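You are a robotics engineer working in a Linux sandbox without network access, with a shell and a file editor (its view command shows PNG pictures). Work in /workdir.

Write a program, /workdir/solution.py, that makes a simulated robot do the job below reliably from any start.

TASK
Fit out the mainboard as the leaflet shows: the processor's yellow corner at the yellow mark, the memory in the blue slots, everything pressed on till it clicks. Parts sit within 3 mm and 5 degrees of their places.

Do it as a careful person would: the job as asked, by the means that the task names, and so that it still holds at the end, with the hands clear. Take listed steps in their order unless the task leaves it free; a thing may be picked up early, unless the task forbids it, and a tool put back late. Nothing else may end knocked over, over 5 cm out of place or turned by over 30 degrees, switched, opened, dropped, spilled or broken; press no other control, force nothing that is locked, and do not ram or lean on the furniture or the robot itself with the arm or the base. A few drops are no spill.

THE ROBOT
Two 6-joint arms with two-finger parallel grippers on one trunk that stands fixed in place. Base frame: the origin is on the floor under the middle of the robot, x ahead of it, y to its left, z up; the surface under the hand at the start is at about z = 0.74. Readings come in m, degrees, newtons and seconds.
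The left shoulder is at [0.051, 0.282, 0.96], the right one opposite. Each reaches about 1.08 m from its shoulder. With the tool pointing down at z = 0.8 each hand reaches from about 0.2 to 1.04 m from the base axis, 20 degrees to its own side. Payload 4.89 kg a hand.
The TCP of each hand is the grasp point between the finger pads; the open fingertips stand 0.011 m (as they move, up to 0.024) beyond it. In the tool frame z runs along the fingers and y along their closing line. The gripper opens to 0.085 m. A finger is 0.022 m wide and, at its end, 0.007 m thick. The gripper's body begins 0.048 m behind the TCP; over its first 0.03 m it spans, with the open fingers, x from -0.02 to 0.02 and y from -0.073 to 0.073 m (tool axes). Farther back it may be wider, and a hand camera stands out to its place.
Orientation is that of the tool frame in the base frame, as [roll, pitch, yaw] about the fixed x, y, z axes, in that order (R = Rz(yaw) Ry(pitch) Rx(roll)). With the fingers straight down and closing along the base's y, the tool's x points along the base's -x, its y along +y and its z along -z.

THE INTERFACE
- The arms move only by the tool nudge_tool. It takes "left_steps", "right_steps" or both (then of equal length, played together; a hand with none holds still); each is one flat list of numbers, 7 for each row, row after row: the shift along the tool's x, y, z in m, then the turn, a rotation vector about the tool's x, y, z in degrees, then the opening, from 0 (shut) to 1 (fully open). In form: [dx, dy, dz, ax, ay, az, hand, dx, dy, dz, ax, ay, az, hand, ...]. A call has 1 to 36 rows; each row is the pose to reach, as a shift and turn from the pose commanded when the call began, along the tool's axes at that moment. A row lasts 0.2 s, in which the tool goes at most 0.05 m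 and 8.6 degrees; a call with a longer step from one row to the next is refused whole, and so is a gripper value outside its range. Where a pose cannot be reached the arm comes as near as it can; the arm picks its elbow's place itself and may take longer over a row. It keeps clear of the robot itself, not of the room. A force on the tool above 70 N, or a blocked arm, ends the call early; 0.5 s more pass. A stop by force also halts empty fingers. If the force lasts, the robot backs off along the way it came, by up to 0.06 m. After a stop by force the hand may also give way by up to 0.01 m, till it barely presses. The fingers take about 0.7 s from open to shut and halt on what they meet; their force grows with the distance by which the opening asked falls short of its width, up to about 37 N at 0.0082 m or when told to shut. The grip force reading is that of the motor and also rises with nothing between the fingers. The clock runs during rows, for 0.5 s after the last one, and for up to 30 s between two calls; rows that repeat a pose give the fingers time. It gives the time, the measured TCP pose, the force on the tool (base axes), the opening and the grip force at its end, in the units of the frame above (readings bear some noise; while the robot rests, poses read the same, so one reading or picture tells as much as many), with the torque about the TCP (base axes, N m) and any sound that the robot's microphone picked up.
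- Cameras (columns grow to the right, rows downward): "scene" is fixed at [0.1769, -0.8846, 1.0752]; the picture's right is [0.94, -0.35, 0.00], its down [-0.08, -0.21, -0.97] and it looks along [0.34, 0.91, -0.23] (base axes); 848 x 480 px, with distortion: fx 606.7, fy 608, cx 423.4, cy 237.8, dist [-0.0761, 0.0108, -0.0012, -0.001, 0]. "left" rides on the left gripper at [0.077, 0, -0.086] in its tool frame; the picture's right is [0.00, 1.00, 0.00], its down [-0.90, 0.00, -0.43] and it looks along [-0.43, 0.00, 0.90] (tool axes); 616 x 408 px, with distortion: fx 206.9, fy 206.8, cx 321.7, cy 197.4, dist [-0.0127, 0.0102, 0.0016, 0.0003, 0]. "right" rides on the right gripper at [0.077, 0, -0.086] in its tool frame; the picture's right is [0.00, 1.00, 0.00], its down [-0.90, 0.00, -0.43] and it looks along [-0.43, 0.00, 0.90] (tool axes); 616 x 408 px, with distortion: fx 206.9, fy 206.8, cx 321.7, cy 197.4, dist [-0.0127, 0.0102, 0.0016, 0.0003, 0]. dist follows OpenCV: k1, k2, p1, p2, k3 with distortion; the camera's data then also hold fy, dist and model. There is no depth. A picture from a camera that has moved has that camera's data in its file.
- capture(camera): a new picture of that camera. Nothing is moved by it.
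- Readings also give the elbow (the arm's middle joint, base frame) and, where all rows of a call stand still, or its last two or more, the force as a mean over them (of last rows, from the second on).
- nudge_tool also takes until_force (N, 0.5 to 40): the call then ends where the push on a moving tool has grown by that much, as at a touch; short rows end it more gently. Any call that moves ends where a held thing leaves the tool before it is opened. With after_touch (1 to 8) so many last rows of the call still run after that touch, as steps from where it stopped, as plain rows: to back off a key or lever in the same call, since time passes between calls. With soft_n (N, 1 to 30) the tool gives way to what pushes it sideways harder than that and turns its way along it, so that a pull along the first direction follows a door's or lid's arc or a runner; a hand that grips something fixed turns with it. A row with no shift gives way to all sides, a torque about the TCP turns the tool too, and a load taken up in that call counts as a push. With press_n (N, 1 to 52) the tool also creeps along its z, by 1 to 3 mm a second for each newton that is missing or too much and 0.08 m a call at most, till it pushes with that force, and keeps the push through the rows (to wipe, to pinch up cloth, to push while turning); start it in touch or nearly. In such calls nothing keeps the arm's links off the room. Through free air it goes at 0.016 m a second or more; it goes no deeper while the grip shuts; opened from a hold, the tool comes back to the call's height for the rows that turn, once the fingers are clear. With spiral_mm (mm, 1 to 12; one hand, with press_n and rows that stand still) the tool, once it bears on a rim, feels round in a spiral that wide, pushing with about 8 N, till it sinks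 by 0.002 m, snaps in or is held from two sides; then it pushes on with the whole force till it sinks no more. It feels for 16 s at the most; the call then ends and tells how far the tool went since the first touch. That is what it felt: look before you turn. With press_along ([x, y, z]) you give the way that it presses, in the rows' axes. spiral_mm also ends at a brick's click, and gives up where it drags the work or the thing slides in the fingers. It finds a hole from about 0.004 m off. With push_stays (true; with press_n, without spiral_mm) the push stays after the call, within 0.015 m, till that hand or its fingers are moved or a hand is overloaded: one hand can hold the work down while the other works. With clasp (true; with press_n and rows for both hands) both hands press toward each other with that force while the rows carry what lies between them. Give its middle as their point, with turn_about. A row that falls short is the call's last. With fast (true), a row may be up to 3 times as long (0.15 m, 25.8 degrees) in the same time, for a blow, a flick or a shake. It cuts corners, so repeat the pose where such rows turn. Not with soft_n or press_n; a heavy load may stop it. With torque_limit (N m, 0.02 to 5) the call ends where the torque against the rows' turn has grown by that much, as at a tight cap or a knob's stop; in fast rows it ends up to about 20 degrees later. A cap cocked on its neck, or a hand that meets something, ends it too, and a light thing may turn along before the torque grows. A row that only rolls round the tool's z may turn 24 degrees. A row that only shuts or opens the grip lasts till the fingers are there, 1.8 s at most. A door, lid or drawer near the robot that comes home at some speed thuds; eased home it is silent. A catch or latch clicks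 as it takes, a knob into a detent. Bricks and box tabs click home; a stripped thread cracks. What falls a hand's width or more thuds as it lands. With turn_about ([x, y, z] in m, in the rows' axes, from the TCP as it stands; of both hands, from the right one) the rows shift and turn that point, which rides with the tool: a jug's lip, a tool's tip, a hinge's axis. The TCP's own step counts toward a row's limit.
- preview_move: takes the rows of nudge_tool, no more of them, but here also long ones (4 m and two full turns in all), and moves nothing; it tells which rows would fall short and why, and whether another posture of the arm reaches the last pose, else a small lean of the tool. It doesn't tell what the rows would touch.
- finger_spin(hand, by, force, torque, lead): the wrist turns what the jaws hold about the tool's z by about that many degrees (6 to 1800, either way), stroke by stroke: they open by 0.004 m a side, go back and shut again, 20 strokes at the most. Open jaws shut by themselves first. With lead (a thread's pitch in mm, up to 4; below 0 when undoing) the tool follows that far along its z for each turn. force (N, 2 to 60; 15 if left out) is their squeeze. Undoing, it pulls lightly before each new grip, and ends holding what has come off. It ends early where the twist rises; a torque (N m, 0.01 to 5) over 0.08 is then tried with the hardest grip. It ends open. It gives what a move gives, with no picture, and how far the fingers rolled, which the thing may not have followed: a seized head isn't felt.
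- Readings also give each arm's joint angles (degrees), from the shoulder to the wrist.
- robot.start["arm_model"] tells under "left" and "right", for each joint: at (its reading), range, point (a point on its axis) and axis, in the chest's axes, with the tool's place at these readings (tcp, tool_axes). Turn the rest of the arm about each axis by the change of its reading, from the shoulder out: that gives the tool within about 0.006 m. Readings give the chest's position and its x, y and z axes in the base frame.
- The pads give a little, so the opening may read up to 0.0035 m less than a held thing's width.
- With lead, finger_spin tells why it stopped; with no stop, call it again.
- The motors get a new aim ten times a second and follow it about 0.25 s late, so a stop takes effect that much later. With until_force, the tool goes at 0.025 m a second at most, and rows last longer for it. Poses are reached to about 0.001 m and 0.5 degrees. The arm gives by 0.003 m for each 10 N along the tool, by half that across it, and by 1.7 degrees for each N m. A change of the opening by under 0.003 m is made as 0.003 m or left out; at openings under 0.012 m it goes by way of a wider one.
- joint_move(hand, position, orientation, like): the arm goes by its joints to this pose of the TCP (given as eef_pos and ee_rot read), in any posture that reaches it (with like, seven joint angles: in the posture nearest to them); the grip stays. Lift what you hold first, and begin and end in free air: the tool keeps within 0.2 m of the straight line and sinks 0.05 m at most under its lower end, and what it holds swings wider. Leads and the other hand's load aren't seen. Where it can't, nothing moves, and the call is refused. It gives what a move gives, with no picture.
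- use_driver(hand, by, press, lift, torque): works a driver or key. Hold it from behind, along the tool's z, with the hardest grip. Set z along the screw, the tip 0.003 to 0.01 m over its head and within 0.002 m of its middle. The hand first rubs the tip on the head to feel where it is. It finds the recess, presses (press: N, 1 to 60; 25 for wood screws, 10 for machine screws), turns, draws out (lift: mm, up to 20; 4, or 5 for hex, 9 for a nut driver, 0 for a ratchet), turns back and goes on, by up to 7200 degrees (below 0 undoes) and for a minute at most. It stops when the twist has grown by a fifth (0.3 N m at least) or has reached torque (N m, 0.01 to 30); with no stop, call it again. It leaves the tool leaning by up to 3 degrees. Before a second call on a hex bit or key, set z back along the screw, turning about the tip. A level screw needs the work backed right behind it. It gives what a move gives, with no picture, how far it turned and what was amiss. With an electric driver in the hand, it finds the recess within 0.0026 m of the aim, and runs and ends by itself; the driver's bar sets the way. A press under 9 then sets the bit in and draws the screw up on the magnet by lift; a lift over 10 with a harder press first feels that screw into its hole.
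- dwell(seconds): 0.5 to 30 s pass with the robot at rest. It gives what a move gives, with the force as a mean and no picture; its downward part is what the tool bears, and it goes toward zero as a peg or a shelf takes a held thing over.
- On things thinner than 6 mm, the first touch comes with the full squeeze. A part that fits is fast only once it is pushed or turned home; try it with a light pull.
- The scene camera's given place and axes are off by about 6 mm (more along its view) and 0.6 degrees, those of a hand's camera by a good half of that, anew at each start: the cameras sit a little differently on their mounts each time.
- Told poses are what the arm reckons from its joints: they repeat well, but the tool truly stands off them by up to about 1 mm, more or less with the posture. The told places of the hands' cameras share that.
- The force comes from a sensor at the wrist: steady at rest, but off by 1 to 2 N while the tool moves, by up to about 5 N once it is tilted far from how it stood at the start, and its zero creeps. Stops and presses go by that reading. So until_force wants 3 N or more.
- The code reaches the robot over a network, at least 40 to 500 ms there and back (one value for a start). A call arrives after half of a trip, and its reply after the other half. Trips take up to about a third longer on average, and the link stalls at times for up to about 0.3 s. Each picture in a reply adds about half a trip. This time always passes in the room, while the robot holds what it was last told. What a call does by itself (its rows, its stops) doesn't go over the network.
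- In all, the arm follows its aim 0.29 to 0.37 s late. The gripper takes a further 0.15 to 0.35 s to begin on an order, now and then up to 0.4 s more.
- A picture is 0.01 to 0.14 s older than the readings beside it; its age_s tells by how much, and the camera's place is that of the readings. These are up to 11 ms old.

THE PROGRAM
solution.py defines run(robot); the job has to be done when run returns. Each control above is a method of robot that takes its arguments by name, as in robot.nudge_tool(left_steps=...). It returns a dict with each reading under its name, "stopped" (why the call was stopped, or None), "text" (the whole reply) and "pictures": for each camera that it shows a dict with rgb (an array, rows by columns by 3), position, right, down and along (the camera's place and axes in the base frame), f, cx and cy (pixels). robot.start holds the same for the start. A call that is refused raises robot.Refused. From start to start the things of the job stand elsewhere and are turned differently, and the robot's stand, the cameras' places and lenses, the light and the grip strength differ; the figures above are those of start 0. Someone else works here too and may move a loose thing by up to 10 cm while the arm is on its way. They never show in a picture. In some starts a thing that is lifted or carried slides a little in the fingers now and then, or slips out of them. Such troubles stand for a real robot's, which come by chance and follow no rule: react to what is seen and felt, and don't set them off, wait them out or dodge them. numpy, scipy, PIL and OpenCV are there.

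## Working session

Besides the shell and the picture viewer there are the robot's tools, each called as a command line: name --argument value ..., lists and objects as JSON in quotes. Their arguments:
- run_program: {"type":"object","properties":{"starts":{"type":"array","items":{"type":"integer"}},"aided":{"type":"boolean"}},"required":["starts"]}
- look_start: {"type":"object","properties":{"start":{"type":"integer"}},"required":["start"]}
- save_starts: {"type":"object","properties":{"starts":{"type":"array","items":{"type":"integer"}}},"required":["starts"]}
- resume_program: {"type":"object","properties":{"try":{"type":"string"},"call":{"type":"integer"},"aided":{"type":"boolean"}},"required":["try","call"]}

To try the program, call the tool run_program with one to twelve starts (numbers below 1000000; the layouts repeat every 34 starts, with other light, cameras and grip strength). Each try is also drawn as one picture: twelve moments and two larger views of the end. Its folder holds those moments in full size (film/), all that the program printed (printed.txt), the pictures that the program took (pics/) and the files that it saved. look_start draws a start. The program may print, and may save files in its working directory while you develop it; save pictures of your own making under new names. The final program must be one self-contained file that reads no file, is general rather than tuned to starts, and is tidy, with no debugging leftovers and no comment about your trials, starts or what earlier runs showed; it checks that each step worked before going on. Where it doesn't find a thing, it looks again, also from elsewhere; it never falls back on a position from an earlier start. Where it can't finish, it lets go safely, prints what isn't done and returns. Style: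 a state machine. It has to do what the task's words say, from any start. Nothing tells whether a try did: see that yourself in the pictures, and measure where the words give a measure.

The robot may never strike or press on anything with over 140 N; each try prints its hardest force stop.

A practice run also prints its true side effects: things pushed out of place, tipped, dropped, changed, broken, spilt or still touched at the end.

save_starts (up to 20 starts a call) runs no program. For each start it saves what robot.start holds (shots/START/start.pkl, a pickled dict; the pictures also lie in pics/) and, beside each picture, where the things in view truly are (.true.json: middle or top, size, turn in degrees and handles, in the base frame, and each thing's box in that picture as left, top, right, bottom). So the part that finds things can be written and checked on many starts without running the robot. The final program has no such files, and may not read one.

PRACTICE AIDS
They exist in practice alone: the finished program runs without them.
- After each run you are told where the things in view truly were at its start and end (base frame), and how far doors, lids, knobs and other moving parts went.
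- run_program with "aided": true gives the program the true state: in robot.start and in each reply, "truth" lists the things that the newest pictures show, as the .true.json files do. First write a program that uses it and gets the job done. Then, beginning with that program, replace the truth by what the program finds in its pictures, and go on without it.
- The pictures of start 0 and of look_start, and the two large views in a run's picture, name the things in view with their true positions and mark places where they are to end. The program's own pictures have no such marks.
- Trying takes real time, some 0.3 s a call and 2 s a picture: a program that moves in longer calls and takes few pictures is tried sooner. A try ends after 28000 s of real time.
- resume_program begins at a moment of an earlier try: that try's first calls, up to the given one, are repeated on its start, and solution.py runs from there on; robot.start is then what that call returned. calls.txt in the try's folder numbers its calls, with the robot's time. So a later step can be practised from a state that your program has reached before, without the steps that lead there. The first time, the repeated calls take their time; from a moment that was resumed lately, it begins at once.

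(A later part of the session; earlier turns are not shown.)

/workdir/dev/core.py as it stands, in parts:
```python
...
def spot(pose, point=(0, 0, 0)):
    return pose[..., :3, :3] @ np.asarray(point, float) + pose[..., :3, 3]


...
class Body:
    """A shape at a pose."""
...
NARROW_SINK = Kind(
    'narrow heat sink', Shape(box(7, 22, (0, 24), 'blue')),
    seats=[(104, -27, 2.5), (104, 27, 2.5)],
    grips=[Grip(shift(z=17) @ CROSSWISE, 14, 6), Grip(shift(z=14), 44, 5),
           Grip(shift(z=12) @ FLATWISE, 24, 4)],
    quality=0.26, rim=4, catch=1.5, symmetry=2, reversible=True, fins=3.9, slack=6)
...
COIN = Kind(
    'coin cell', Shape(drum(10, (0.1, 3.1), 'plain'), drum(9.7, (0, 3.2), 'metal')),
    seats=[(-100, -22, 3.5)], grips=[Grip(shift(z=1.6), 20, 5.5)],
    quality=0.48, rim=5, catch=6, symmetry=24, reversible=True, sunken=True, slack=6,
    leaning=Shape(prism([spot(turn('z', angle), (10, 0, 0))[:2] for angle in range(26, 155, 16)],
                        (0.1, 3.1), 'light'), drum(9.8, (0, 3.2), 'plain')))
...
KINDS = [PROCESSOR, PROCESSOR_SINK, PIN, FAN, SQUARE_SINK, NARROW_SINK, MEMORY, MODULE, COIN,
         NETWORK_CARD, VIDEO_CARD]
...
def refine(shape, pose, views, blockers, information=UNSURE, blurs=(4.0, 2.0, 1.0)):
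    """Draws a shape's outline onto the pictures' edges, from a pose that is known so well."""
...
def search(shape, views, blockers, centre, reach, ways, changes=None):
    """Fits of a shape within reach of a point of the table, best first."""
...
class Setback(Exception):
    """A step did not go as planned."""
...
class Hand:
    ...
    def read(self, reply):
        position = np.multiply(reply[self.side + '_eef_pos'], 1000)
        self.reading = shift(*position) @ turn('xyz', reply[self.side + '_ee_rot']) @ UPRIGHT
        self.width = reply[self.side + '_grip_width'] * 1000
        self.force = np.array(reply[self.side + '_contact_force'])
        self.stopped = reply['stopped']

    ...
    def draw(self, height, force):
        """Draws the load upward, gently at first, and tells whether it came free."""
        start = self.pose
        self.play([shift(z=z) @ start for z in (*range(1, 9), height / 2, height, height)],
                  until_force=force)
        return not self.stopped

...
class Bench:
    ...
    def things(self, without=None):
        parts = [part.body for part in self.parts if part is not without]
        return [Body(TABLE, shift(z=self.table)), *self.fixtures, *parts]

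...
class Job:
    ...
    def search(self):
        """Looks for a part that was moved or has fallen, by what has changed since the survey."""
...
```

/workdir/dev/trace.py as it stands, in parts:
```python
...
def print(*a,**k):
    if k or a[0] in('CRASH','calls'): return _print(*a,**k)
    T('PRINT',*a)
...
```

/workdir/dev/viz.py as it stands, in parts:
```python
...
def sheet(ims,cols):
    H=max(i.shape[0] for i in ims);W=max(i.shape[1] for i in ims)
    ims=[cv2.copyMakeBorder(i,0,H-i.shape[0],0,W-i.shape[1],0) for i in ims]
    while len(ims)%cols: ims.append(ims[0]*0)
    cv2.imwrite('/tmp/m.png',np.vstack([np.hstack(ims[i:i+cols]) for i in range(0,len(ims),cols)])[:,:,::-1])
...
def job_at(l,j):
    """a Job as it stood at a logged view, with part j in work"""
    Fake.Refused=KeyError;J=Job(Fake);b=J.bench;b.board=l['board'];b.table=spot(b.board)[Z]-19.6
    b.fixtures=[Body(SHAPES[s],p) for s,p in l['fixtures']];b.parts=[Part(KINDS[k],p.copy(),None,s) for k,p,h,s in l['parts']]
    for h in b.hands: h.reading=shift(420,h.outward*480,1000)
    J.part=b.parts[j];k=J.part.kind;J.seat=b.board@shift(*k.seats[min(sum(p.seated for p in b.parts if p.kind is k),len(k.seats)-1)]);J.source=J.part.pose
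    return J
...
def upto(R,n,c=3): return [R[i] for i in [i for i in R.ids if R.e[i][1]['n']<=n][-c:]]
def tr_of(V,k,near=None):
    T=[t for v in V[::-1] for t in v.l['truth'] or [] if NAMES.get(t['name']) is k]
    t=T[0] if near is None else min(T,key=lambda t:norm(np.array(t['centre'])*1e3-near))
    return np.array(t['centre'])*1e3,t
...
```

```bash
cd /workdir/dev; for s in 131:989:1146 135:1100:1259; do IFS=: read a b c <<<$s; echo "-- $a"; ./rg 021_start$a $b $c "search|weighed|== |grip" | cut -c1-130 | sed -n '8,32p'; done; ./py <<'EOF'
ims=[]
for d in ('021_start131','021_start135','021_start128','021_start105'):
    R=Run(d)
    for i in R.ids:
        l=R.e[i][1]
        if l['tag']!='pick': continue
        j=[j for j,(k,p,h,s) in enumerate(l['parts']) if KINDS[k] is COIN][0];p=l['parts'][j][1]
        if norm(spot(l['hands'][0][0],(0,0,-65))-spot(p))>15 or l['parts'][j][3]: continue
        try: t=tr_of([R[i]],COIN)[1]['tilt']
        except: t='?'
        im=draw(R[i],[],spot(p),14,300);cv2.putText(im,'%s t%s'%(R.name,t),(100,14),0,.5,(255,255,0),1);ims.append(im)
sheet(ims,5)
EOF
```

```text
-- 131
1001 plan_route r(w20.1 o26 y-0 t0 c0.6+0.0)=>r(w20.1 o26 y-0 t0 c0.6+0.0)
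1001 end [-149.8 -269.3 24.2 y-0.7 t0.1] T [ 1. -1. -1.3] yaw 0.0 tilt 1.0
1002 SABOTAGE [-149.1 -269.3 84.6 y-0.8 t0.2]
1003 !! Setback('it slipped out of the fingers') ['[-143.3 518.0 241.6 y-0.1 t0.3]', '[-149.1 -269.3 84.6 y-0.8 t0.2]']
1003 end [-149.9 -269.3 64.4 y-0.7 t0.0] T [ 0.1 29. -80.5] yaw 180.0 tilt 180.0
1005 end [-149.2 -269.2 -5.5 y-0.7 t0.0] T [ -0.6 28.9 -10.6] yaw 180.0 tilt 180.0
1011 fit_at [-149.3 -269.3 6.0 y-0.3 t30.3] q0.22 moved 11.3 30.3
1011 end [-149.2 -269.2 -5.5 y-0.7 t0.0] T [ -0.6 28.9 -10.6] yaw 180.0 tilt 180.0
1055 fit_at [-151.1 -239.0 -16.6 y-170.7 t0.0] q0.74 moved 1.5 8.7
1055 end [-151.1 -239.0 -16.6 y-170.7 t0.0] T [ 1.2 -1.3 0.6] yaw 180.0 tilt 180.0
1055 plan_route r(w20.0 o42 y-81 t0 c1.0+6.6)=>r(w20.0 o26 y-0 t0 c0.0+6.6)
1057 refine [-151.3 -238.9 -16.6 y99.3 t0.0] q0.72 moved 0.2 0.0
1058 feel r 51 5N -> True [-151.6 -238.5 5.9 y-80.7 t0.1] w42.2 c 7
1061 draw True [-151.6 -238.3 34.8 y-80.7 t0.1] w19.5
1061 plan_route r(w19.5 o26 y-0 t0 c0.0+0.0)=>r(w19.5 o26 y-0 t0 c0.0+0.0)
1061 end [-151.8 -238.9 10.3 y99.3 t0.1] T [ 0.9 -1.4 -0.3] yaw 179.0 tilt 180.0
1069 feel r 22 5N -> True [-100.8 -22.5 29.0 y0.0 t0.6] w19.5 c 7
1073 end [-100.0 -22.0 3.5 y180.0 t0.0] T [ 0.5 -1.1 -0.6] yaw 259.0 tilt 180.0
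1078 feel r 17 5N -> True [-99.4 -22.4 30.0 y45.1 t0.4] w0.0 c 7
1079 feel r 15 22N -> True [-99.4 -22.3 29.9 y45.1 t0.3] w0.0 c 7
1080 feel r 23 34N -> True [-99.3 -22.2 29.9 y45.1 t0.4] w0.0 c 7
1082 !! Setback('it does not click') ['[-143.7 518.8 239.6 y-0.0 t0.3]', '[-100.5 -21.9 73.9 y45.1 t0.3]']
1082 end [-100.0 -22.0 3.5 y180.0 t0.0] 
1084 end [-100.0 -22.0 3.5 y180.0 t0.0] 
1090 fit_at [-100.0 -22.2 3.5 y166.2 t0.0] q0.77 moved 0.2 13.8
-- 135
1115 plan_route r(w19.9 o26 y-0 t0 c0.7+0.0)=>r(w19.9 o26 y-0 t0 c0.7+0.0)
1115 end [-149.5 -268.8 24.9 y-177.8 t0.0] T [ 0.6 0.5 -1.1] yaw 0.0 tilt 2.0
1117 SABOTAGE [-113.5 -88.9 84.9 y0.5 t0.0]
1118 !! Setback('it slipped out of the fingers') ['[-195.6 569.0 240.8 y0.2 t0.1]', '[-114.2 -88.5 85.4 y0.5 t0.1]']
1118 end [-113.8 -88.7 65.4 y-179.4 t0.3] T [-14. -66.4 -85.6] yaw 173.0 tilt 180.0
1120 end [-113.8 -88.7 0.0 y-179.4 t0.3] T [-14. -66.4 -20.3] yaw 173.0 tilt 180.0
1126 fit_at [-111.4 -88.4 2.2 y-177.1 t12.9] q0.07 moved 3.0 12.9
1126 end [-113.8 -88.7 0.0 y-179.4 t0.3] T [-14. -66.4 -20.3] yaw 173.0 tilt 180.0
1164 fit_at [-127.3 -154.7 -19.7 y-19.8 t0.0] q0.66 moved 0.4 21.1
1164 end [-127.3 -154.7 -19.7 y-19.8 t0.0] T [-0.2 -0.5 -0.6] yaw 173.0 tilt 180.0
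1164 plan_route r(w20.0 o42 y70 t0 c0.9+6.6)=>r(w20.0 o26 y-0 t0 c0.0+6.6)
1166 refine [-127.7 -155.1 -19.7 y-109.8 t0.0] q0.74 moved 0.6 0.0
1170 feel r 51 5N -> True [-126.9 -155.1 2.0 y70.0 t0.2] w42.0 c 7
1173 draw True [-128.0 -154.9 33.6 y70.1 t0.0] w19.1
1173 plan_route r(w19.1 o25 y-0 t0 c0.0+0.0)=>r(w19.1 o25 y-0 t0 c0.0+0.0)
1173 end [-127.6 -155.2 9.9 y-109.8 t0.0] T [ 0.1 0. -0.2] yaw 173.0 tilt 179.0
1180 feel r 22 5N -> True [-100.1 -21.3 29.0 y0.2 t0.1] w19.1 c 7
1186 end [-100.0 -22.0 3.5 y180.0 t0.0] T [-0.2 -0.1 -0.7] yaw 104.0 tilt 180.0
1191 feel r 17 5N -> True [-100.0 -22.0 29.8 y45.2 t0.1] w0.0 c 7
1192 feel r 15 22N -> True [-100.0 -21.9 29.7 y45.2 t0.0] w0.0 c 7
1193 feel r 23 34N -> True [-100.0 -21.9 29.7 y45.2 t0.1] w0.0 c 7
1195 !! Setback('it does not click') ['[-197.1 569.1 240.4 y0.2 t0.2]', '[-100.9 -22.0 74.1 y45.2 t0.0]']
1195 end [-100.0 -22.0 3.5 y180.0 t0.0] T [-0.2 -0.1 -0.7] yaw 104.0 tilt 180.0
1197 end [-100.0 -22.0 3.5 y180.0 t0.0] T [-0.2 -0.1 -0.7] yaw 104.0 tilt 180.0
1203 fit_at [-100.2 -22.1 3.2 y-166.6 t0.0] q0.80 moved 0.4 13.4
```

View /tmp/m.png

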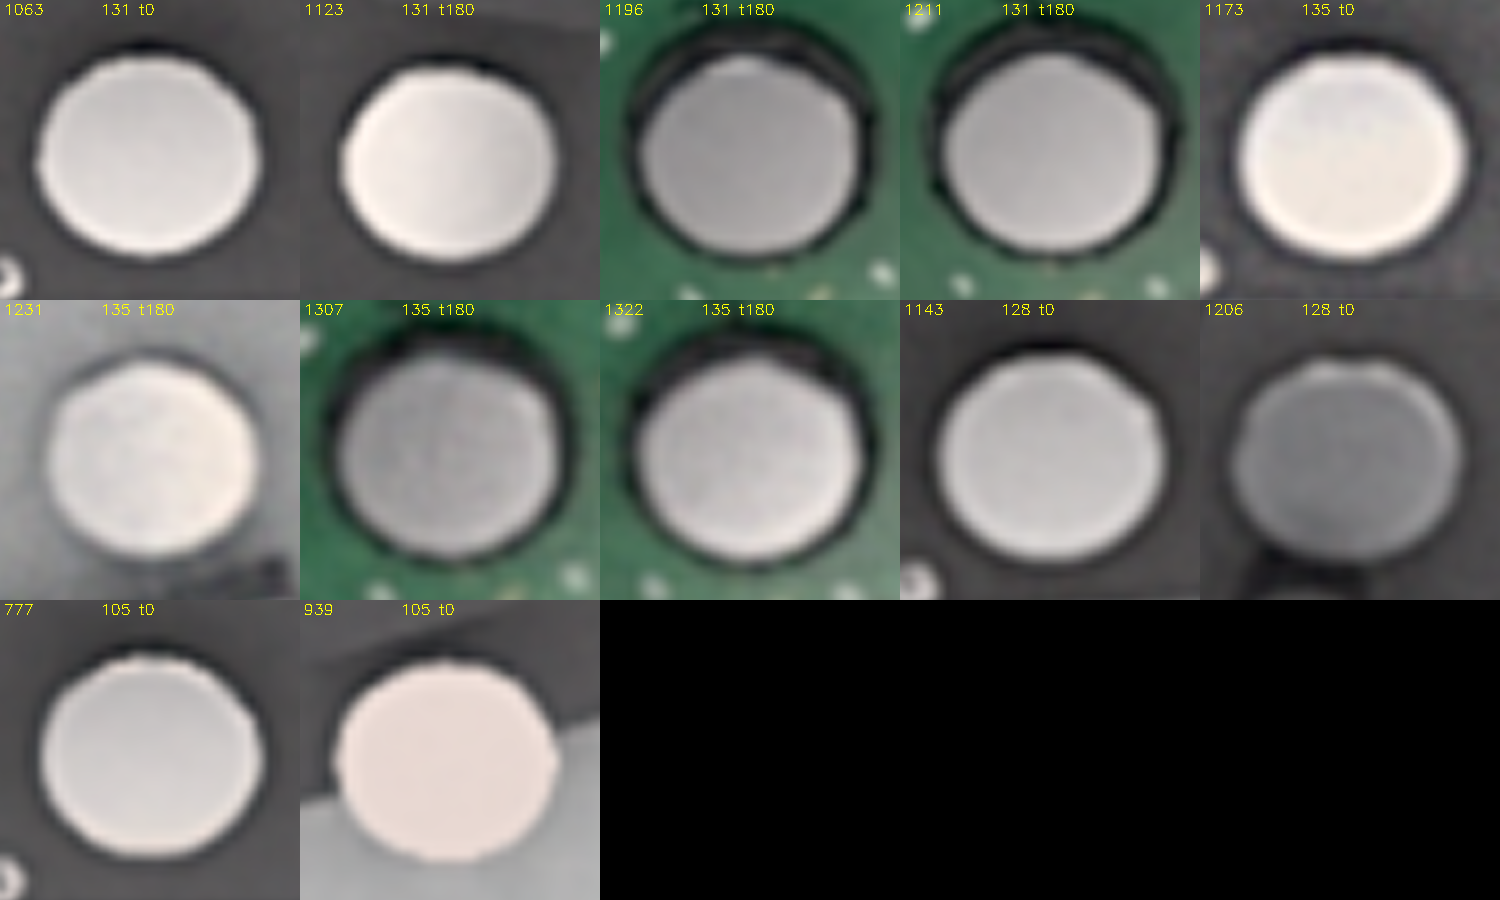

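```bash
cd /workdir/dev; cat > nat.py <<'EOF'
import glob,re,sys
for d in sorted(glob.glob('../runs/0*/trace.txt')):
    if int(d.split('/')[2][:3])<int(sys.argv[1]): continue
    L=open(d).read().split('\n');k='';out=[];tg=0;n=0
    for a,l in enumerate(L):
        m=re.match(r' *(\d+) +(\d+) == (\w+) (.*)',l)
        if m and m[4].strip(): k=m[4].strip();s=m[3]
        if '  draw True' in l and s=='pick': n+=1
        if re.search(r'grip . 0.0 ->',l): tg=int(l.split()[1])
        if "!! Setback('it slipped" in l and 'SABOTAGE' not in L[a-1]: out.append('%s/%s/%ds'%(k.replace('processor heat','cpu').split()[0],s[:3],int(l.split()[1])-tg))
    if n>3: print(d.split('/')[2],n,*out)
EOF
python3 nat.py 0; ./rg 021_start131 1110 1146 "search|weighed|== |end" | cut -c1-130
```

```text
016_start17 15
016_start23 18
017_start0 28 processor/mea/5s cpu/rec/6s cpu/rec/9s push/ins/6s
017_start11 7
017_start13 22
018_start35 19
018_start49 22
018_start55 26
018_start60 26 push/mea/10s narrow/pic/3s narrow/pic/3s narrow/pic/3s narrow/ins/25s memory/pic/3s
018_start61 31 push/mea/7s memory/ins/5s
018_start66 23 square/ins/9s
019_start45 9
019_start50 9
019_start51 8
019_start52 11
019_start83 15 memory/han/24s security/mea/17s
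019_start89 10 network/pic/4s
020_start107 18
020_start108 19 push/ins/5s
020_start111 21 cpu/ins/7s cpu/ins/10s push/ins/9s
020_start114 18
020_start121 18
020_start127 19 push/ins/5s video/pic/4s
020_start85 19 push/ins/9s
021_start105 24
021_start128 27 narrow/pic/3s narrow/pic/3s narrow/pic/3s memory/mea/8s
021_start130 25
021_start131 30 memory/han/24s
021_start132 25 push/ins/9s video/pic/4s
021_start133 24
021_start135 32
1112 feel r 17 5N -> True [-99.9 -22.7 29.7 y45.1 t0.2] w0.0 c 7
1113 rub (array([-0.2, 0.2]), 2.5) [-100.0 -22.2 30.6 y45.1 t0.1] None
1114 feel r 8 5N -> True [-99.7 -21.9 29.8 y45.1 t0.0] w0.0 c 7
1115 feel r 15 22N -> True [-100.0 -22.0 29.8 y45.1 t0.1] w0.0 c 7
1116 feel r 23 34N -> True [-100.0 -22.0 29.7 y45.1 t0.1] w0.0 c 7
1118 refine [-99.9 -22.0 3.5 y-140.5 t0.0] q0.77 moved 0.1 9.5
1118 !! Setback('it is -0.5 mm above and 0.1 mm beside its place') ['[-143.7 518.8 239.6 y-0.0 t0.3]', '[-100.1 -22.2 74.6 y45.1 t
1119 grip r 5.0 -> 5.9
1126 fit_at [-100.0 -22.3 3.4 y178.4 t0.0] q0.79 moved 0.4 1.6
1126 plan_route r(w20.0 o42 y-47 t0 c0.2+7.6)=>r(w20.0 o26 y-0 t0 c0.0+7.6)
1128 refine [-100.1 -22.2 3.3 y-46.6 t0.0] q0.68 moved 0.2 0.0
1132 feel r 51 5N -> False [-100.1 -22.4 22.1 y-46.5 t0.2] w41.9 c 7
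1133 grip r 0.0 -> 24.8
1133 !! Setback('the fingers closed to 24.8 mm instead of 20.0 mm') ['[-143.8 518.8 239.6 y-0.0 t0.3]', '[-100.0 -22.1 23.8 y-46.5
1134 grip r 29.8 -> 29.7
1141 fit_at [-99.9 -22.4 3.6 y-51.6 t0.0] q0.82 moved 0.2 5.0
1141 plan_route r(w20.0 o42 y-37 t0 c0.1+9.3)=>r(w20.0 o26 y-0 t0 c0.0+9.3)
1143 refine [-99.7 -22.4 3.6 y-36.6 t0.0] q0.59 moved 0.2 0.0
1144 feel r 51 5N -> False [-99.7 -21.9 22.5 y-36.7 t0.0] w42.2 c 7
1145 grip r 0.0 -> 24.8
1145 !! Setback('the fingers closed to 24.8 mm instead of 20.0 mm') ['[-143.9 518.8 239.7 y-0.0 t0.3]', '[-99.7 -22.1 23.7 y-36.6 
1145 SKIP
1146 !! Setback('stopped in row 4 (right hand): the force on the tool passed its limit at 75 N (the readings are from after the st
```

```bash
cd /workdir/dev; ./rg 021_start128 497 650 "search|weighed|== |grip . [1-9]" | cut -c1-130 | head -70
```

```text
497 end [-78.0 -84.0 2.5 y180.0 t0.0] 
504 fit_at [-1.3 162.5 -19.0 y158.4 t0.1] q0.28 moved 0.7 0.1
504 end [-1.3 162.5 -19.0 y158.4 t0.1] T [-167.2 -207.8 -1.4] yaw -84.0 tilt 0.0
504 plan_route l(w14.0 o27 y68 t0 c0.7+0.4)=>l(w14.0 o20 y-90 t0 c1.0+0.4)
508 refine [-1.6 162.5 -19.0 y158.4 t0.1] q0.35 moved 0.3 0.0
510 feel l 45 5N -> False [-3.7 158.3 15.9 y68.3 t0.2] w27.4 c 1
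511 grip l 0.0 -> 14.0
512 draw False [-3.3 158.3 23.2 y67.5 t0.1] w14.4
512 !! Setback('it does not come free') ['[-3.3 158.3 23.2 y67.5 t0.1]', '[-140.7 -590.9 240.3 y0.3 t0.0]']
512 end [-1.4 162.5 -11.8 y158.1 t0.2] T [-167.1 -207.9 -8.6] yaw -84.0 tilt 0.0
514 end [-1.3 162.5 -19.0 y158.4 t0.1] T [-167.2 -207.8 -1.4] yaw -84.0 tilt 0.0
522 fit_at [-1.3 162.1 -15.7 y156.8 t0.0] q0.30 moved 3.4 1.7
522 end [-1.3 162.1 -15.7 y156.8 t0.0] T [-167.2 -207.4 -4.7] yaw -84.0 tilt 0.0
522 plan_route l(w14.0 o36 y67 t0 c0.4+0.4)=>l(w14.0 o20 y90 t0 c1.0+0.4)
524 refine [-1.8 162.2 -15.7 y156.7 t0.0] q0.41 moved 0.5 0.0
525 feel l 45 5N -> False [0.5 165.8 19.1 y66.7 t0.1] w36.4 c 1
526 grip l 0.0 -> 14.4
527 !! Setback('it slipped out of the fingers') ['[0.2 165.6 49.4 y66.7 t0.2]', '[-140.4 -591.0 240.2 y0.3 t0.0]']
527 end [-1.7 161.8 14.6 y157.3 t0.2] T [-166.7 -207.1 -35. ] yaw -84.0 tilt 0.0
529 end [-1.3 162.1 -15.7 y156.8 t0.0] T [-167.2 -207.4 -4.7] yaw -84.0 tilt 0.0
535 fit_at [-1.2 161.7 -15.4 y156.1 t0.2] q0.28 moved 0.5 0.7
535 end [-1.2 161.7 -15.4 y156.1 t0.2] T [-167.3 -207. -5. ] yaw -84.0 tilt 0.0
535 plan_route l(w14.0 o36 y66 t0 c0.4+1.4)=>l(w14.0 o20 y90 t0 c1.0+1.4)
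537 refine [-1.9 162.1 -15.4 y-24.0 t0.2] q0.38 moved 0.8 0.0
539 feel l 45 5N -> False [-0.5 166.0 19.6 y66.0 t0.5] w36.4 c 1
540 grip l 0.0 -> 14.4
541 !! Setback('it slipped out of the fingers') ['[1.3 165.5 50.0 y66.0 t0.7]', '[-140.1 -590.9 240.1 y0.3 t0.0]']
541 end [-0.5 161.8 14.8 y-23.4 t0.2] T [-168. -207.1 -35.2] yaw -84.0 tilt 0.0
543 end [-1.2 161.7 -15.4 y-23.9 t0.2] T [-167.3 -207. -5. ] yaw -84.0 tilt 0.0
549 fit_at [-1.2 161.9 -15.3 y-24.8 t0.1] q0.28 moved 0.2 0.9
549 end [-1.2 161.9 -15.3 y-24.8 t0.1] T [-167.3 -207.2 -5.1] yaw -84.0 tilt 0.0
549 plan_route l(w14.0 o36 y65 t0 c0.3+3.1)=>l(w14.0 o20 y90 t0 c1.0+3.1)
551 refine [-1.7 162.3 -15.3 y155.2 t0.1] q0.35 moved 0.7 0.0
555 feel l 45 5N -> False [-0.2 165.4 19.7 y65.2 t0.4] w36.4 c 1
556 grip l 0.0 -> 14.4
557 !! Setback('it slipped out of the fingers') ['[-0.0 165.2 49.9 y65.2 t0.4]', '[-140.3 -590.9 240.2 y0.3 t0.0]']
557 end [-1.7 162.1 14.8 y155.8 t0.3] T [-166.8 -207.4 -35.2] yaw -84.0 tilt 0.0
559 end [-1.2 161.9 -15.3 y155.2 t0.1] T [-167.3 -207.2 -5.1] yaw -84.0 tilt 0.0
565 fit_at [-0.4 162.1 -12.5 y153.0 t11.5] q0.35 moved 3.0 11.5
565 end [-0.4 162.1 -12.5 y153.0 t11.5] T [-165.8 -206.9 -7.7] yaw -84.0 tilt 0.0
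565 plan_route l(w14.0 o36 y63 t11 c0.6+4.1)=>l(w14.0 o20 y90 t0 c1.0+4.1)
569 refine [-0.4 162.1 -12.5 y-27.0 t11.5] q0.44 moved 0.0 0.0
570 feel l 45 5N -> False [-5.9 164.7 22.2 y63.0 t11.5] w36.0 c 1
571 grip l 0.0 -> 14.0
572 draw True [-5.1 165.1 52.7 y63.1 t11.4] w14.0
572 end [0.1 162.4 17.8 y-26.5 t11.3] T [-166.3 -207.4 -38. ] yaw -84.0 tilt 0.0
579 fit_in_hand change [ 0.1 0.4 1.2 -0.1 0. -0.1] q0.47
579 plan_route l(w14.0 o20 y90 t0 c0.9+0.0)=>l(w14.0 o20 y90 t0 c0.9+0.0)
579 end [-64.9 0.3 94.1 y-144.6 t0.3] T [-103. -45.8 -114.5] yaw -84.0 tilt 0.0
580 SABOTAGE [17.0 -13.2 122.5 y13.6 t0.4]
581 !! Setback('it slipped out of the fingers') ['[16.7 -13.1 122.2 y13.6 t0.4]', '[-140.6 -591.6 240.8 y0.4 t0.2]']
581 end [12.4 -13.8 88.3 y-76.1 t0.6] T [-180.4 -31.5 -108.7] yaw -84.0 tilt 0.0
583 end [12.4 -13.8 54.7 y-76.1 t0.6] T [-180.4 -31.5 -75.1] yaw -84.0 tilt 0.0
589 fit_at [13.7 -11.6 58.6 y-72.0 t8.5] q0.00 moved 4.3 9.2
589 end [12.4 -13.8 54.7 y-76.1 t0.6] T [-180.4 -31.5 -75.1] yaw -84.0 tilt 0.0
630 fit_at [-12.8 18.2 18.9 y-23.1 t58.0] q0.63 moved 0.6 1.1
630 end [-12.8 18.2 18.9 y-23.1 t58.0] T [-156.1 -53.4 -33.6] yaw -84.0 tilt 0.0
630 plan_route l(w24.0 o31 y10 t36 c4.8+10.9)->l(w24.0 o36 y-11 t50 c5.2+10.9) taker r(w44.0 o56 y136 t50 c7.4+3.0)
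630 end [-12.8 18.2 18.9 y156.9 t58.0] T [-156.1 -53.4 -33.6] yaw -84.0 tilt 0.0
630 SKIP
636 fit_at [-167.7 -45.1 -19.7 y96.0 t0.1] q0.48 moved 0.6 0.4
636 end [-167.7 -45.1 -19.7 y96.0 t0.1] T [-0. -0.9 -0.7] yaw -84.0 tilt 0.0
636 plan_route l(w14.0 o36 y6 t0 c0.0+0.4)=>l(w14.0 o20 y90 t0 c1.0+0.4)
638 refine [-167.7 -44.9 -19.7 y-84.0 t0.1] q0.59 moved 0.1 0.0
639 feel l 45 5N -> False [-171.8 -45.3 15.0 y5.7 t0.1] w35.6 c 1
640 grip l 0.0 -> 14.0
641 draw True [-171.5 -44.9 45.1 y5.7 t0.1] w14.0
641 plan_route l(w14.0 o20 y90 t0 c1.0+0.0)=>l(w14.0 o20 y90 t0 c1.0+0.0)
641 end [-167.3 -44.5 10.4 y-84.0 t0.1] T [-0.4 -0.4 -0.8] yaw -84.0 tilt 0.0
647 feel l 21 9N -> True [103.7 22.7 38.2 y89.9 t0.2] w14.0 c 1
```

```bash
cd /workdir/dev; ./rg 018_start60 580 640 "search|weighed|== |grip . [1-9]|end" | cut -c1-130 | head -24; grep -E "^ *(510|511|512|525|526) " ../runs/021_start128/trace.txt | cut -c1-140; ./py <<'EOF'
R=Run('021_start128');V=upto(R,508,4);l=V[-1].l;c=spot(l['board'],(-1,162,-6));j=idx(l,NARROW_SINK,c);P=l['parts'][j][1]
print(tr_of(V,NARROW_SINK,c));J=job_at(l,j)
f=refine(NARROW_SINK.shape,P,V[:3],J.bench.things(J.part));print(Bd(J,f.pose),f.quality)
f=refine(NARROW_SINK.shape,f.pose,V[:3],J.bench.things(J.part));print(Bd(J,f.pose),f.quality)
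W=upto(R,524,4);print(tr_of(W,NARROW_SINK,c))
sheet([draw(v,[Body(NARROW_SINK.shape,P)],c,40,375) for v in V]+[draw(v,[],c,40,375) for v in W],4)
EOF
```

```text
587 fit_at [-1.2 162.0 8.4 y49.9 t179.9] q0.38 moved 4.0 0.3
587 plan_route l(w14.0 o36 y68 t0 c0.4+0.4)=>l(w14.0 o20 y90 t0 c1.1+0.4)
589 refine [-1.4 162.1 -15.6 y158.4 t0.1] q0.43 moved 0.2 0.0
593 feel l 45 5N -> False [0.5 165.2 19.7 y68.3 t0.1] w35.7 c 0
594 grip l 0.0 -> 13.9
595 !! Setback('it slipped out of the fingers') ['[0.4 165.1 49.3 y68.3 t0.2]', '[-140.2 -590.7 240.1 y0.4 t0.3]']
603 fit_at [-1.1 161.8 -15.4 y157.4 t0.1] q0.33 moved 0.3 1.0
603 plan_route l(w14.0 o36 y67 t0 c0.4+0.4)=>l(w14.0 o20 y90 t0 c1.1+0.4)
605 refine [-1.7 162.1 -15.4 y157.4 t0.1] q0.40 moved 0.7 0.0
607 feel l 45 5N -> False [0.7 165.7 19.2 y67.5 t0.0] w36.4 c 0
608 grip l 0.0 -> 14.3
609 !! Setback('it slipped out of the fingers') ['[1.0 165.5 50.6 y67.5 t0.1]', '[-140.3 -590.7 240.1 y0.4 t0.3]']
617 fit_at [-1.2 161.6 -15.1 y156.9 t0.2] q0.31 moved 0.4 0.5
617 plan_route l(w14.0 o36 y67 t0 c0.4+1.4)=>l(w14.0 o20 y90 t0 c1.1+1.4)
619 refine [-1.8 162.0 -15.0 y-23.2 t0.2] q0.36 moved 0.7 0.0
623 feel l 45 5N -> False [-0.7 165.5 19.7 y66.9 t0.1] w35.7 c 0
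624 grip l 0.0 -> 14.3
625 !! Setback('it slipped out of the fingers') ['[-0.2 166.1 49.4 y66.6 t0.2]', '[-140.0 -590.6 240.0 y0.4 t0.3]']
633 fit_at [0.2 162.4 -13.5 y-27.8 t12.6] q0.34 moved 1.8 13.3
633 plan_route l(w14.0 o36 y62 t13 c0.6+3.1)=>l(w14.0 o20 y-90 t0 c1.1+3.1)
636 refine [0.0 162.4 -13.5 y-27.8 t12.6] q0.55 moved 0.2 0.0
639 feel l 45 5N -> False [-9.4 158.1 20.6 y62.2 t12.7] w35.7 c 0
640 grip l 0.0 -> 13.9
 510    921    feel l 45 5N -> False [-3.7 158.3 15.9 y68.3 t0.2] F[-0.5  0.   1.2] w27.4 clicks 1
 511    923    grip l 0.0 -> 14.0 F[ 0.8 -0.5  1.3]
 512    926    draw False [-3.3 158.3 23.2 y67.5 t0.1] w14.4
 512    926 !! Setback('it does not come free')  ['[-3.3 158.3 23.2 y67.5 t0.1]', '[-140.7 -590.9 240.3 y0.3 t0.0]']
 512    926    end cpu 0.6 [-1.4 162.5 -11.8 y158.1 t0.2] truth-mine [-167.1 -207.9   -8.6] yaw -84.0 tilt 0.0
 512    926 PRINT narrow heat sink, PICK: it does not come free
 512    926 == recover narrow heat sink
 525    949    feel l 45 5N -> False [0.5 165.8 19.1 y66.7 t0.1] F[-0.2  0.6  0.8] w36.4 clicks 1
 526    951    grip l 0.0 -> 14.4 F[-0.5  1.1  0.9]
(array([562., 273., 757.]), {'name': 'narrow heat sink', 'centre': [0.562, 0.273, 0.757], 'size': [0.044, 0.014, 0.024], 'yaw': 68.0, 'tilt': 0, 'foot_top_z': [0.745, 0.769]})
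[-1.5 162.1 -3.7 y158.9 t3.0] 0.3423728419858304
[-1.5 162.1 -3.7 y158.9 t3.0] 0.3450057274995513
(array([562., 273., 757.]), {'name': 'narrow heat sink', 'centre': [0.562, 0.273, 0.757], 'size': [0.044, 0.014, 0.024], 'yaw': 66.0, 'tilt': 1, 'foot_top_z': [0.745, 0.769]})
```

View /tmp/m.png

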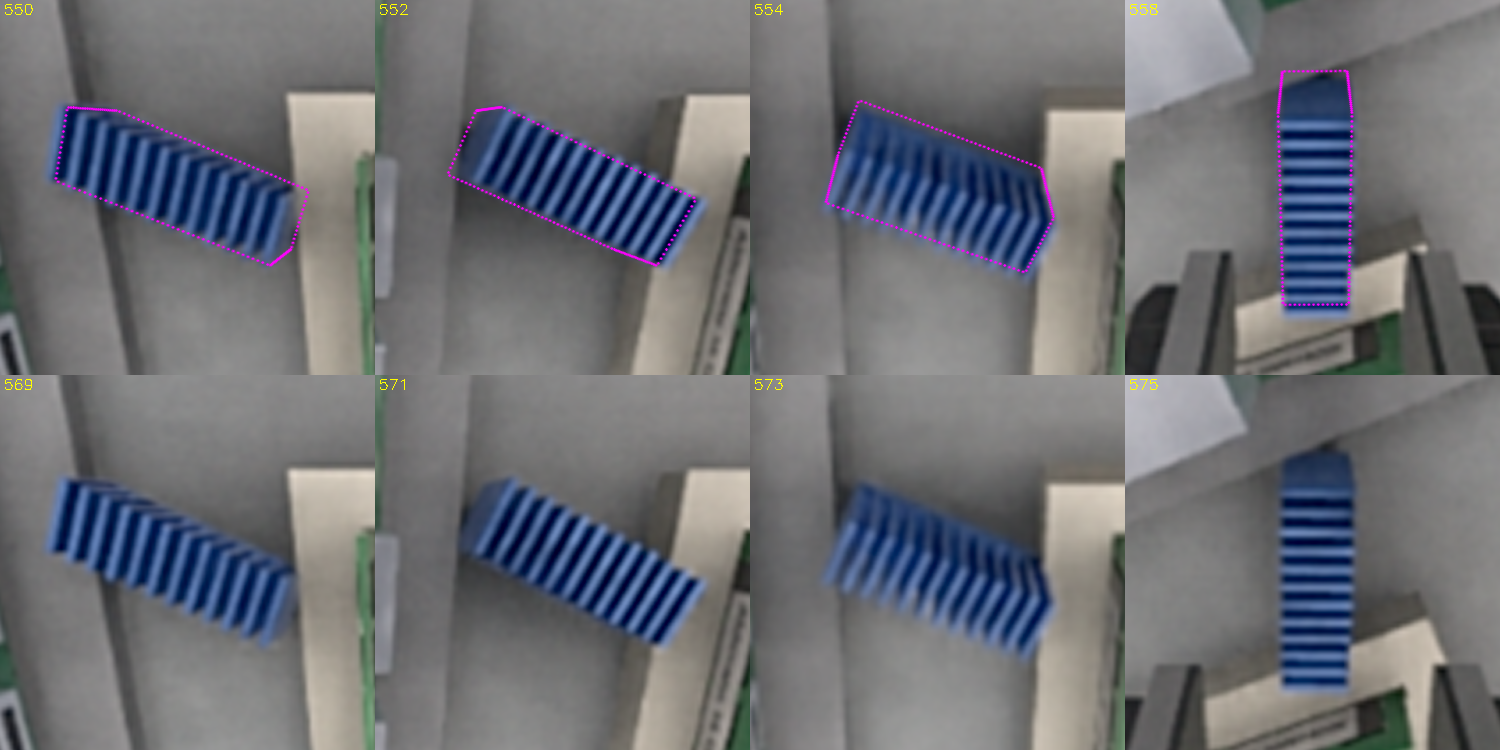

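```bash
cd /workdir/dev; ./rg 021_start130 395 560 "weighed|== |grip . [1-9]" | cut -c1-125 | awk '!/end/ || /T \[/' | head -48; echo; ./rg 021_start131 118 150 "search|weighed|== |grip . [1-9]" | cut -c1-125 | head -12
```

```text
400 fit_at [-34.1 -301.2 -17.2 y-3.3 t81.5] q0.63 moved 1.2 11.6
400 end [-34.1 -301.2 -17.2 y-3.3 t81.5] T [ 0.2 0.5 -0.3] yaw 85.0 tilt 90.0
400 plan_route r(w12.0 o34 y87 t37 c4.1+3.1)=>r(w12.0 o20 y15 t45 c4.2+3.1)
402 refine [-34.0 -301.3 -17.1 y86.7 t81.5] q0.73 moved 0.1 0.0
403 feel r 45 5N -> False [-32.0 -266.4 7.3 y86.5 t36.5] w33.5 c 3
404 grip r 0.0 -> 11.9
405 draw True [-32.1 -266.2 36.9 y86.5 t36.5] w11.9
405 end [-34.1 -301.1 12.5 y86.7 t81.5] T [0.2 0.4 1. ] yaw 85.0 tilt 90.0
412 fit_in_hand change [-0.8 -0.1 1.3 -0.1 7.4 0. ] q0.44
412 plan_route r(w11.9 o20 y15 t52 c5.7+0.0)=>r(w11.9 o20 y15 t52 c5.7+0.0)
412 end [-73.5 -12.7 95.1 y55.1 t52.5] T [-0.1 0.2 -1. ] yaw -20.0 tilt 53.0
419 feel r 30 9N -> True [-21.9 -42.7 40.2 y14.4 t52.4] w11.9 c 3
420 feel r 14 14N -> True [-22.1 -42.6 39.1 y14.5 t52.5] w11.9 c 3
421 feel r 18 21N -> True [-22.2 -42.7 39.0 y14.4 t52.8] w11.9 c 3
422 feel r 22 28N -> True [-22.3 -42.7 38.9 y14.4 t53.1] w11.9 c 3
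427 feel r 30 9N -> True [-21.6 -42.5 40.3 y14.7 t53.1] w11.6 c 3
428 feel r 14 14N -> True [-21.3 -42.5 38.9 y14.6 t53.0] w11.6 c 3
429 feel r 17 21N -> True [-21.4 -42.3 38.8 y14.7 t53.0] w11.6 c 3
430 feel r 22 28N -> True [-22.0 -42.5 38.4 y14.6 t54.3] w11.6 c 3
433 feel r 30 9N -> True [-22.2 -42.6 40.1 y14.5 t52.6] w11.6 c 3
434 feel r 14 14N -> True [-22.3 -42.6 39.1 y14.5 t52.7] w11.6 c 3
435 feel r 18 21N -> True [-22.4 -42.6 38.9 y14.4 t52.9] w11.6 c 3
436 feel r 22 28N -> True [-22.4 -42.8 38.9 y14.9 t52.9] w11.6 c 3
440 feel r 30 9N -> True [-22.1 -42.2 40.5 y15.1 t52.8] w11.6 c 3
441 feel r 14 14N -> True [-22.1 -42.2 39.1 y14.9 t52.6] w11.6 c 3
442 feel r 18 21N -> True [-22.3 -42.2 38.9 y14.8 t53.0] w11.6 c 3
443 feel r 22 28N -> True [-22.1 -42.1 39.0 y15.0 t52.8] w11.6 c 3
446 feel r 30 9N -> True [-21.9 -42.8 40.3 y14.9 t52.8] w11.6 c 3
447 feel r 14 14N -> True [-21.9 -42.9 38.8 y15.0 t52.9] w11.6 c 3
448 feel r 17 21N -> True [-21.6 -42.8 38.6 y15.3 t53.1] w11.6 c 3
449 feel r 22 28N -> True [-21.7 -42.7 38.5 y15.0 t53.3] w11.6 c 3
450 !! Setback('it stands 4.1 mm above its seat') ['[-195.0 470.6 238.9 y0.2 t0.4]', '[-21.1 -42.8 45.5 y15.1 t52.6]']
450 end [-1.8 -37.6 10.3 y15.3 t0.2] T [-0.3 0. -0.3] yaw -63.0 tilt 3.0
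451 draw True [-20.9 -43.2 71.3 y15.1 t52.6] w11.6
451 end [-1.6 -38.1 36.1 y15.2 t0.3] T [ 0.5 0.5 -0.1] yaw -63.0 tilt 3.0
457 fit_in_hand change [-0.3 -0.2 0.3 -0.1 2.5 0. ] q0.42
457 plan_route r(w11.6 o20 y15 t55 c6.2+0.0)=>r(w11.6 o20 y15 t55 c6.2+0.0)
457 end [-74.1 -12.3 95.1 y55.0 t54.6] T [ 0.3 0.5 -0.4] yaw -15.0 tilt 55.0
463 feel r 30 9N -> True [-22.8 -43.1 39.2 y14.7 t55.2] w11.6 c 3
464 feel r 14 14N -> True [-22.7 -43.1 38.7 y14.6 t55.1] w11.6 c 3
465 feel r 18 21N -> True [-22.4 -43.0 38.3 y14.8 t55.2] w11.6 c 3
466 feel r 23 28N -> True [-22.1 -43.1 38.3 y14.6 t55.2] w11.6 c 3
471 feel r 30 9N -> True [-21.3 -43.1 39.1 y14.4 t54.9] w11.6 c 3
472 feel r 14 14N -> True [-21.6 -42.9 38.5 y14.4 t55.1] w11.6 c 3
473 feel r 18 21N -> True [-21.8 -42.8 38.3 y14.9 t55.6] w11.6 c 3
474 feel r 23 28N -> True [-22.1 -43.1 38.1 y14.9 t56.6] w11.6 c 3
477 feel r 30 9N -> True [-23.2 -42.5 45.5 y15.0 t55.4] w11.6 c 3
478 feel r 20 14N -> True [-23.2 -42.6 45.6 y14.8 t55.2] w11.6 c 3

122 fit_at [-168.3 -230.4 -10.0 y-11.2 t22.7] q0.69 moved 0.1 0.3
122 end [-168.3 -230.4 -10.0 y-11.2 t22.7] T [ 1.1 -0.5 -0.5] yaw -9.0 tilt 22.0
122 plan_route r(w32.0 o54 y79 t23 c2.1+3.4)=>r(w32.0 o40 y90 t0 c0.7+3.4)
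122 !! Setback('no free way leads there') ['[-144.8 518.6 240.1 y-0.0 t0.1]', '[-174.0 -230.5 77.0 y0.1 t0.3]']
122 end [-168.3 -230.4 -10.0 y-11.2 t22.7] T [ 1.1 -0.5 -0.5] yaw -9.0 tilt 22.0
124 end [-168.3 -230.4 -10.0 y-11.2 t22.7] T [ 1.1 -0.5 -0.5] yaw -9.0 tilt 22.0
130 fit_at [-168.3 -230.4 -10.0 y-11.2 t22.6] q0.70 moved 0.0 0.2
130 end [-168.3 -230.4 -10.0 y-11.2 t22.6] T [ 1.1 -0.5 -0.5] yaw -9.0 tilt 22.0
130 plan_route r(w32.0 o54 y-101 t23 c2.4+4.4)=>r(w32.0 o40 y-90 t0 c0.7+4.4)
130 !! Setback('no free way leads there') ['[-144.8 518.6 240.1 y-0.0 t0.1]', '[-173.7 -230.6 77.3 y0.1 t0.1]']
130 end [-168.3 -230.4 -10.0 y-11.2 t22.6] T [ 1.1 -0.5 -0.5] yaw -9.0 tilt 22.0
132 end [-168.3 -230.4 -10.0 y-11.2 t22.6] T [ 1.1 -0.5 -0.5] yaw -9.0 tilt 22.0
```

```bash
cd /workdir/dev; ls; wc -l src/*.py; ls /workdir
```

```text
I.npy
Z.npy
_tmp.py
ba.pkl
ba.py
base0.py
build.py
cal6.py
core.py
crop.py
dbg.py
drops.py
edit.py
ev.py
ev1.py
ev2.py
ev3.py
frame.py
geo.py
harness.py
hts.py
late.py
marks.npy
marks.py
mem.py
mk
mock.py
mont.py
nat.py
py
q.py
quick.py
r5l.pkl
r6.pkl
r7l.pkl
rg
rk.py
sab.py
sh
side.py
slips.py
src
st.py
sv.py
sweep.py
t_err.py
t_model.py
t_phys.py
t_survey.py
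tab.py
tr
trace.py
viz.py
   358 src/a_geometry.py
   222 src/b1_models.py
    22 src/b2_marks.py
   265 src/c1_vision.py
   259 src/c2_search.py
   200 src/d_hand.py
    68 src/e_board.py
   112 src/f_bench.py
   234 src/g_plan.py
   526 src/h_job.py
  2266 total
dev
pics
runs
shots
solution.py
start0
```

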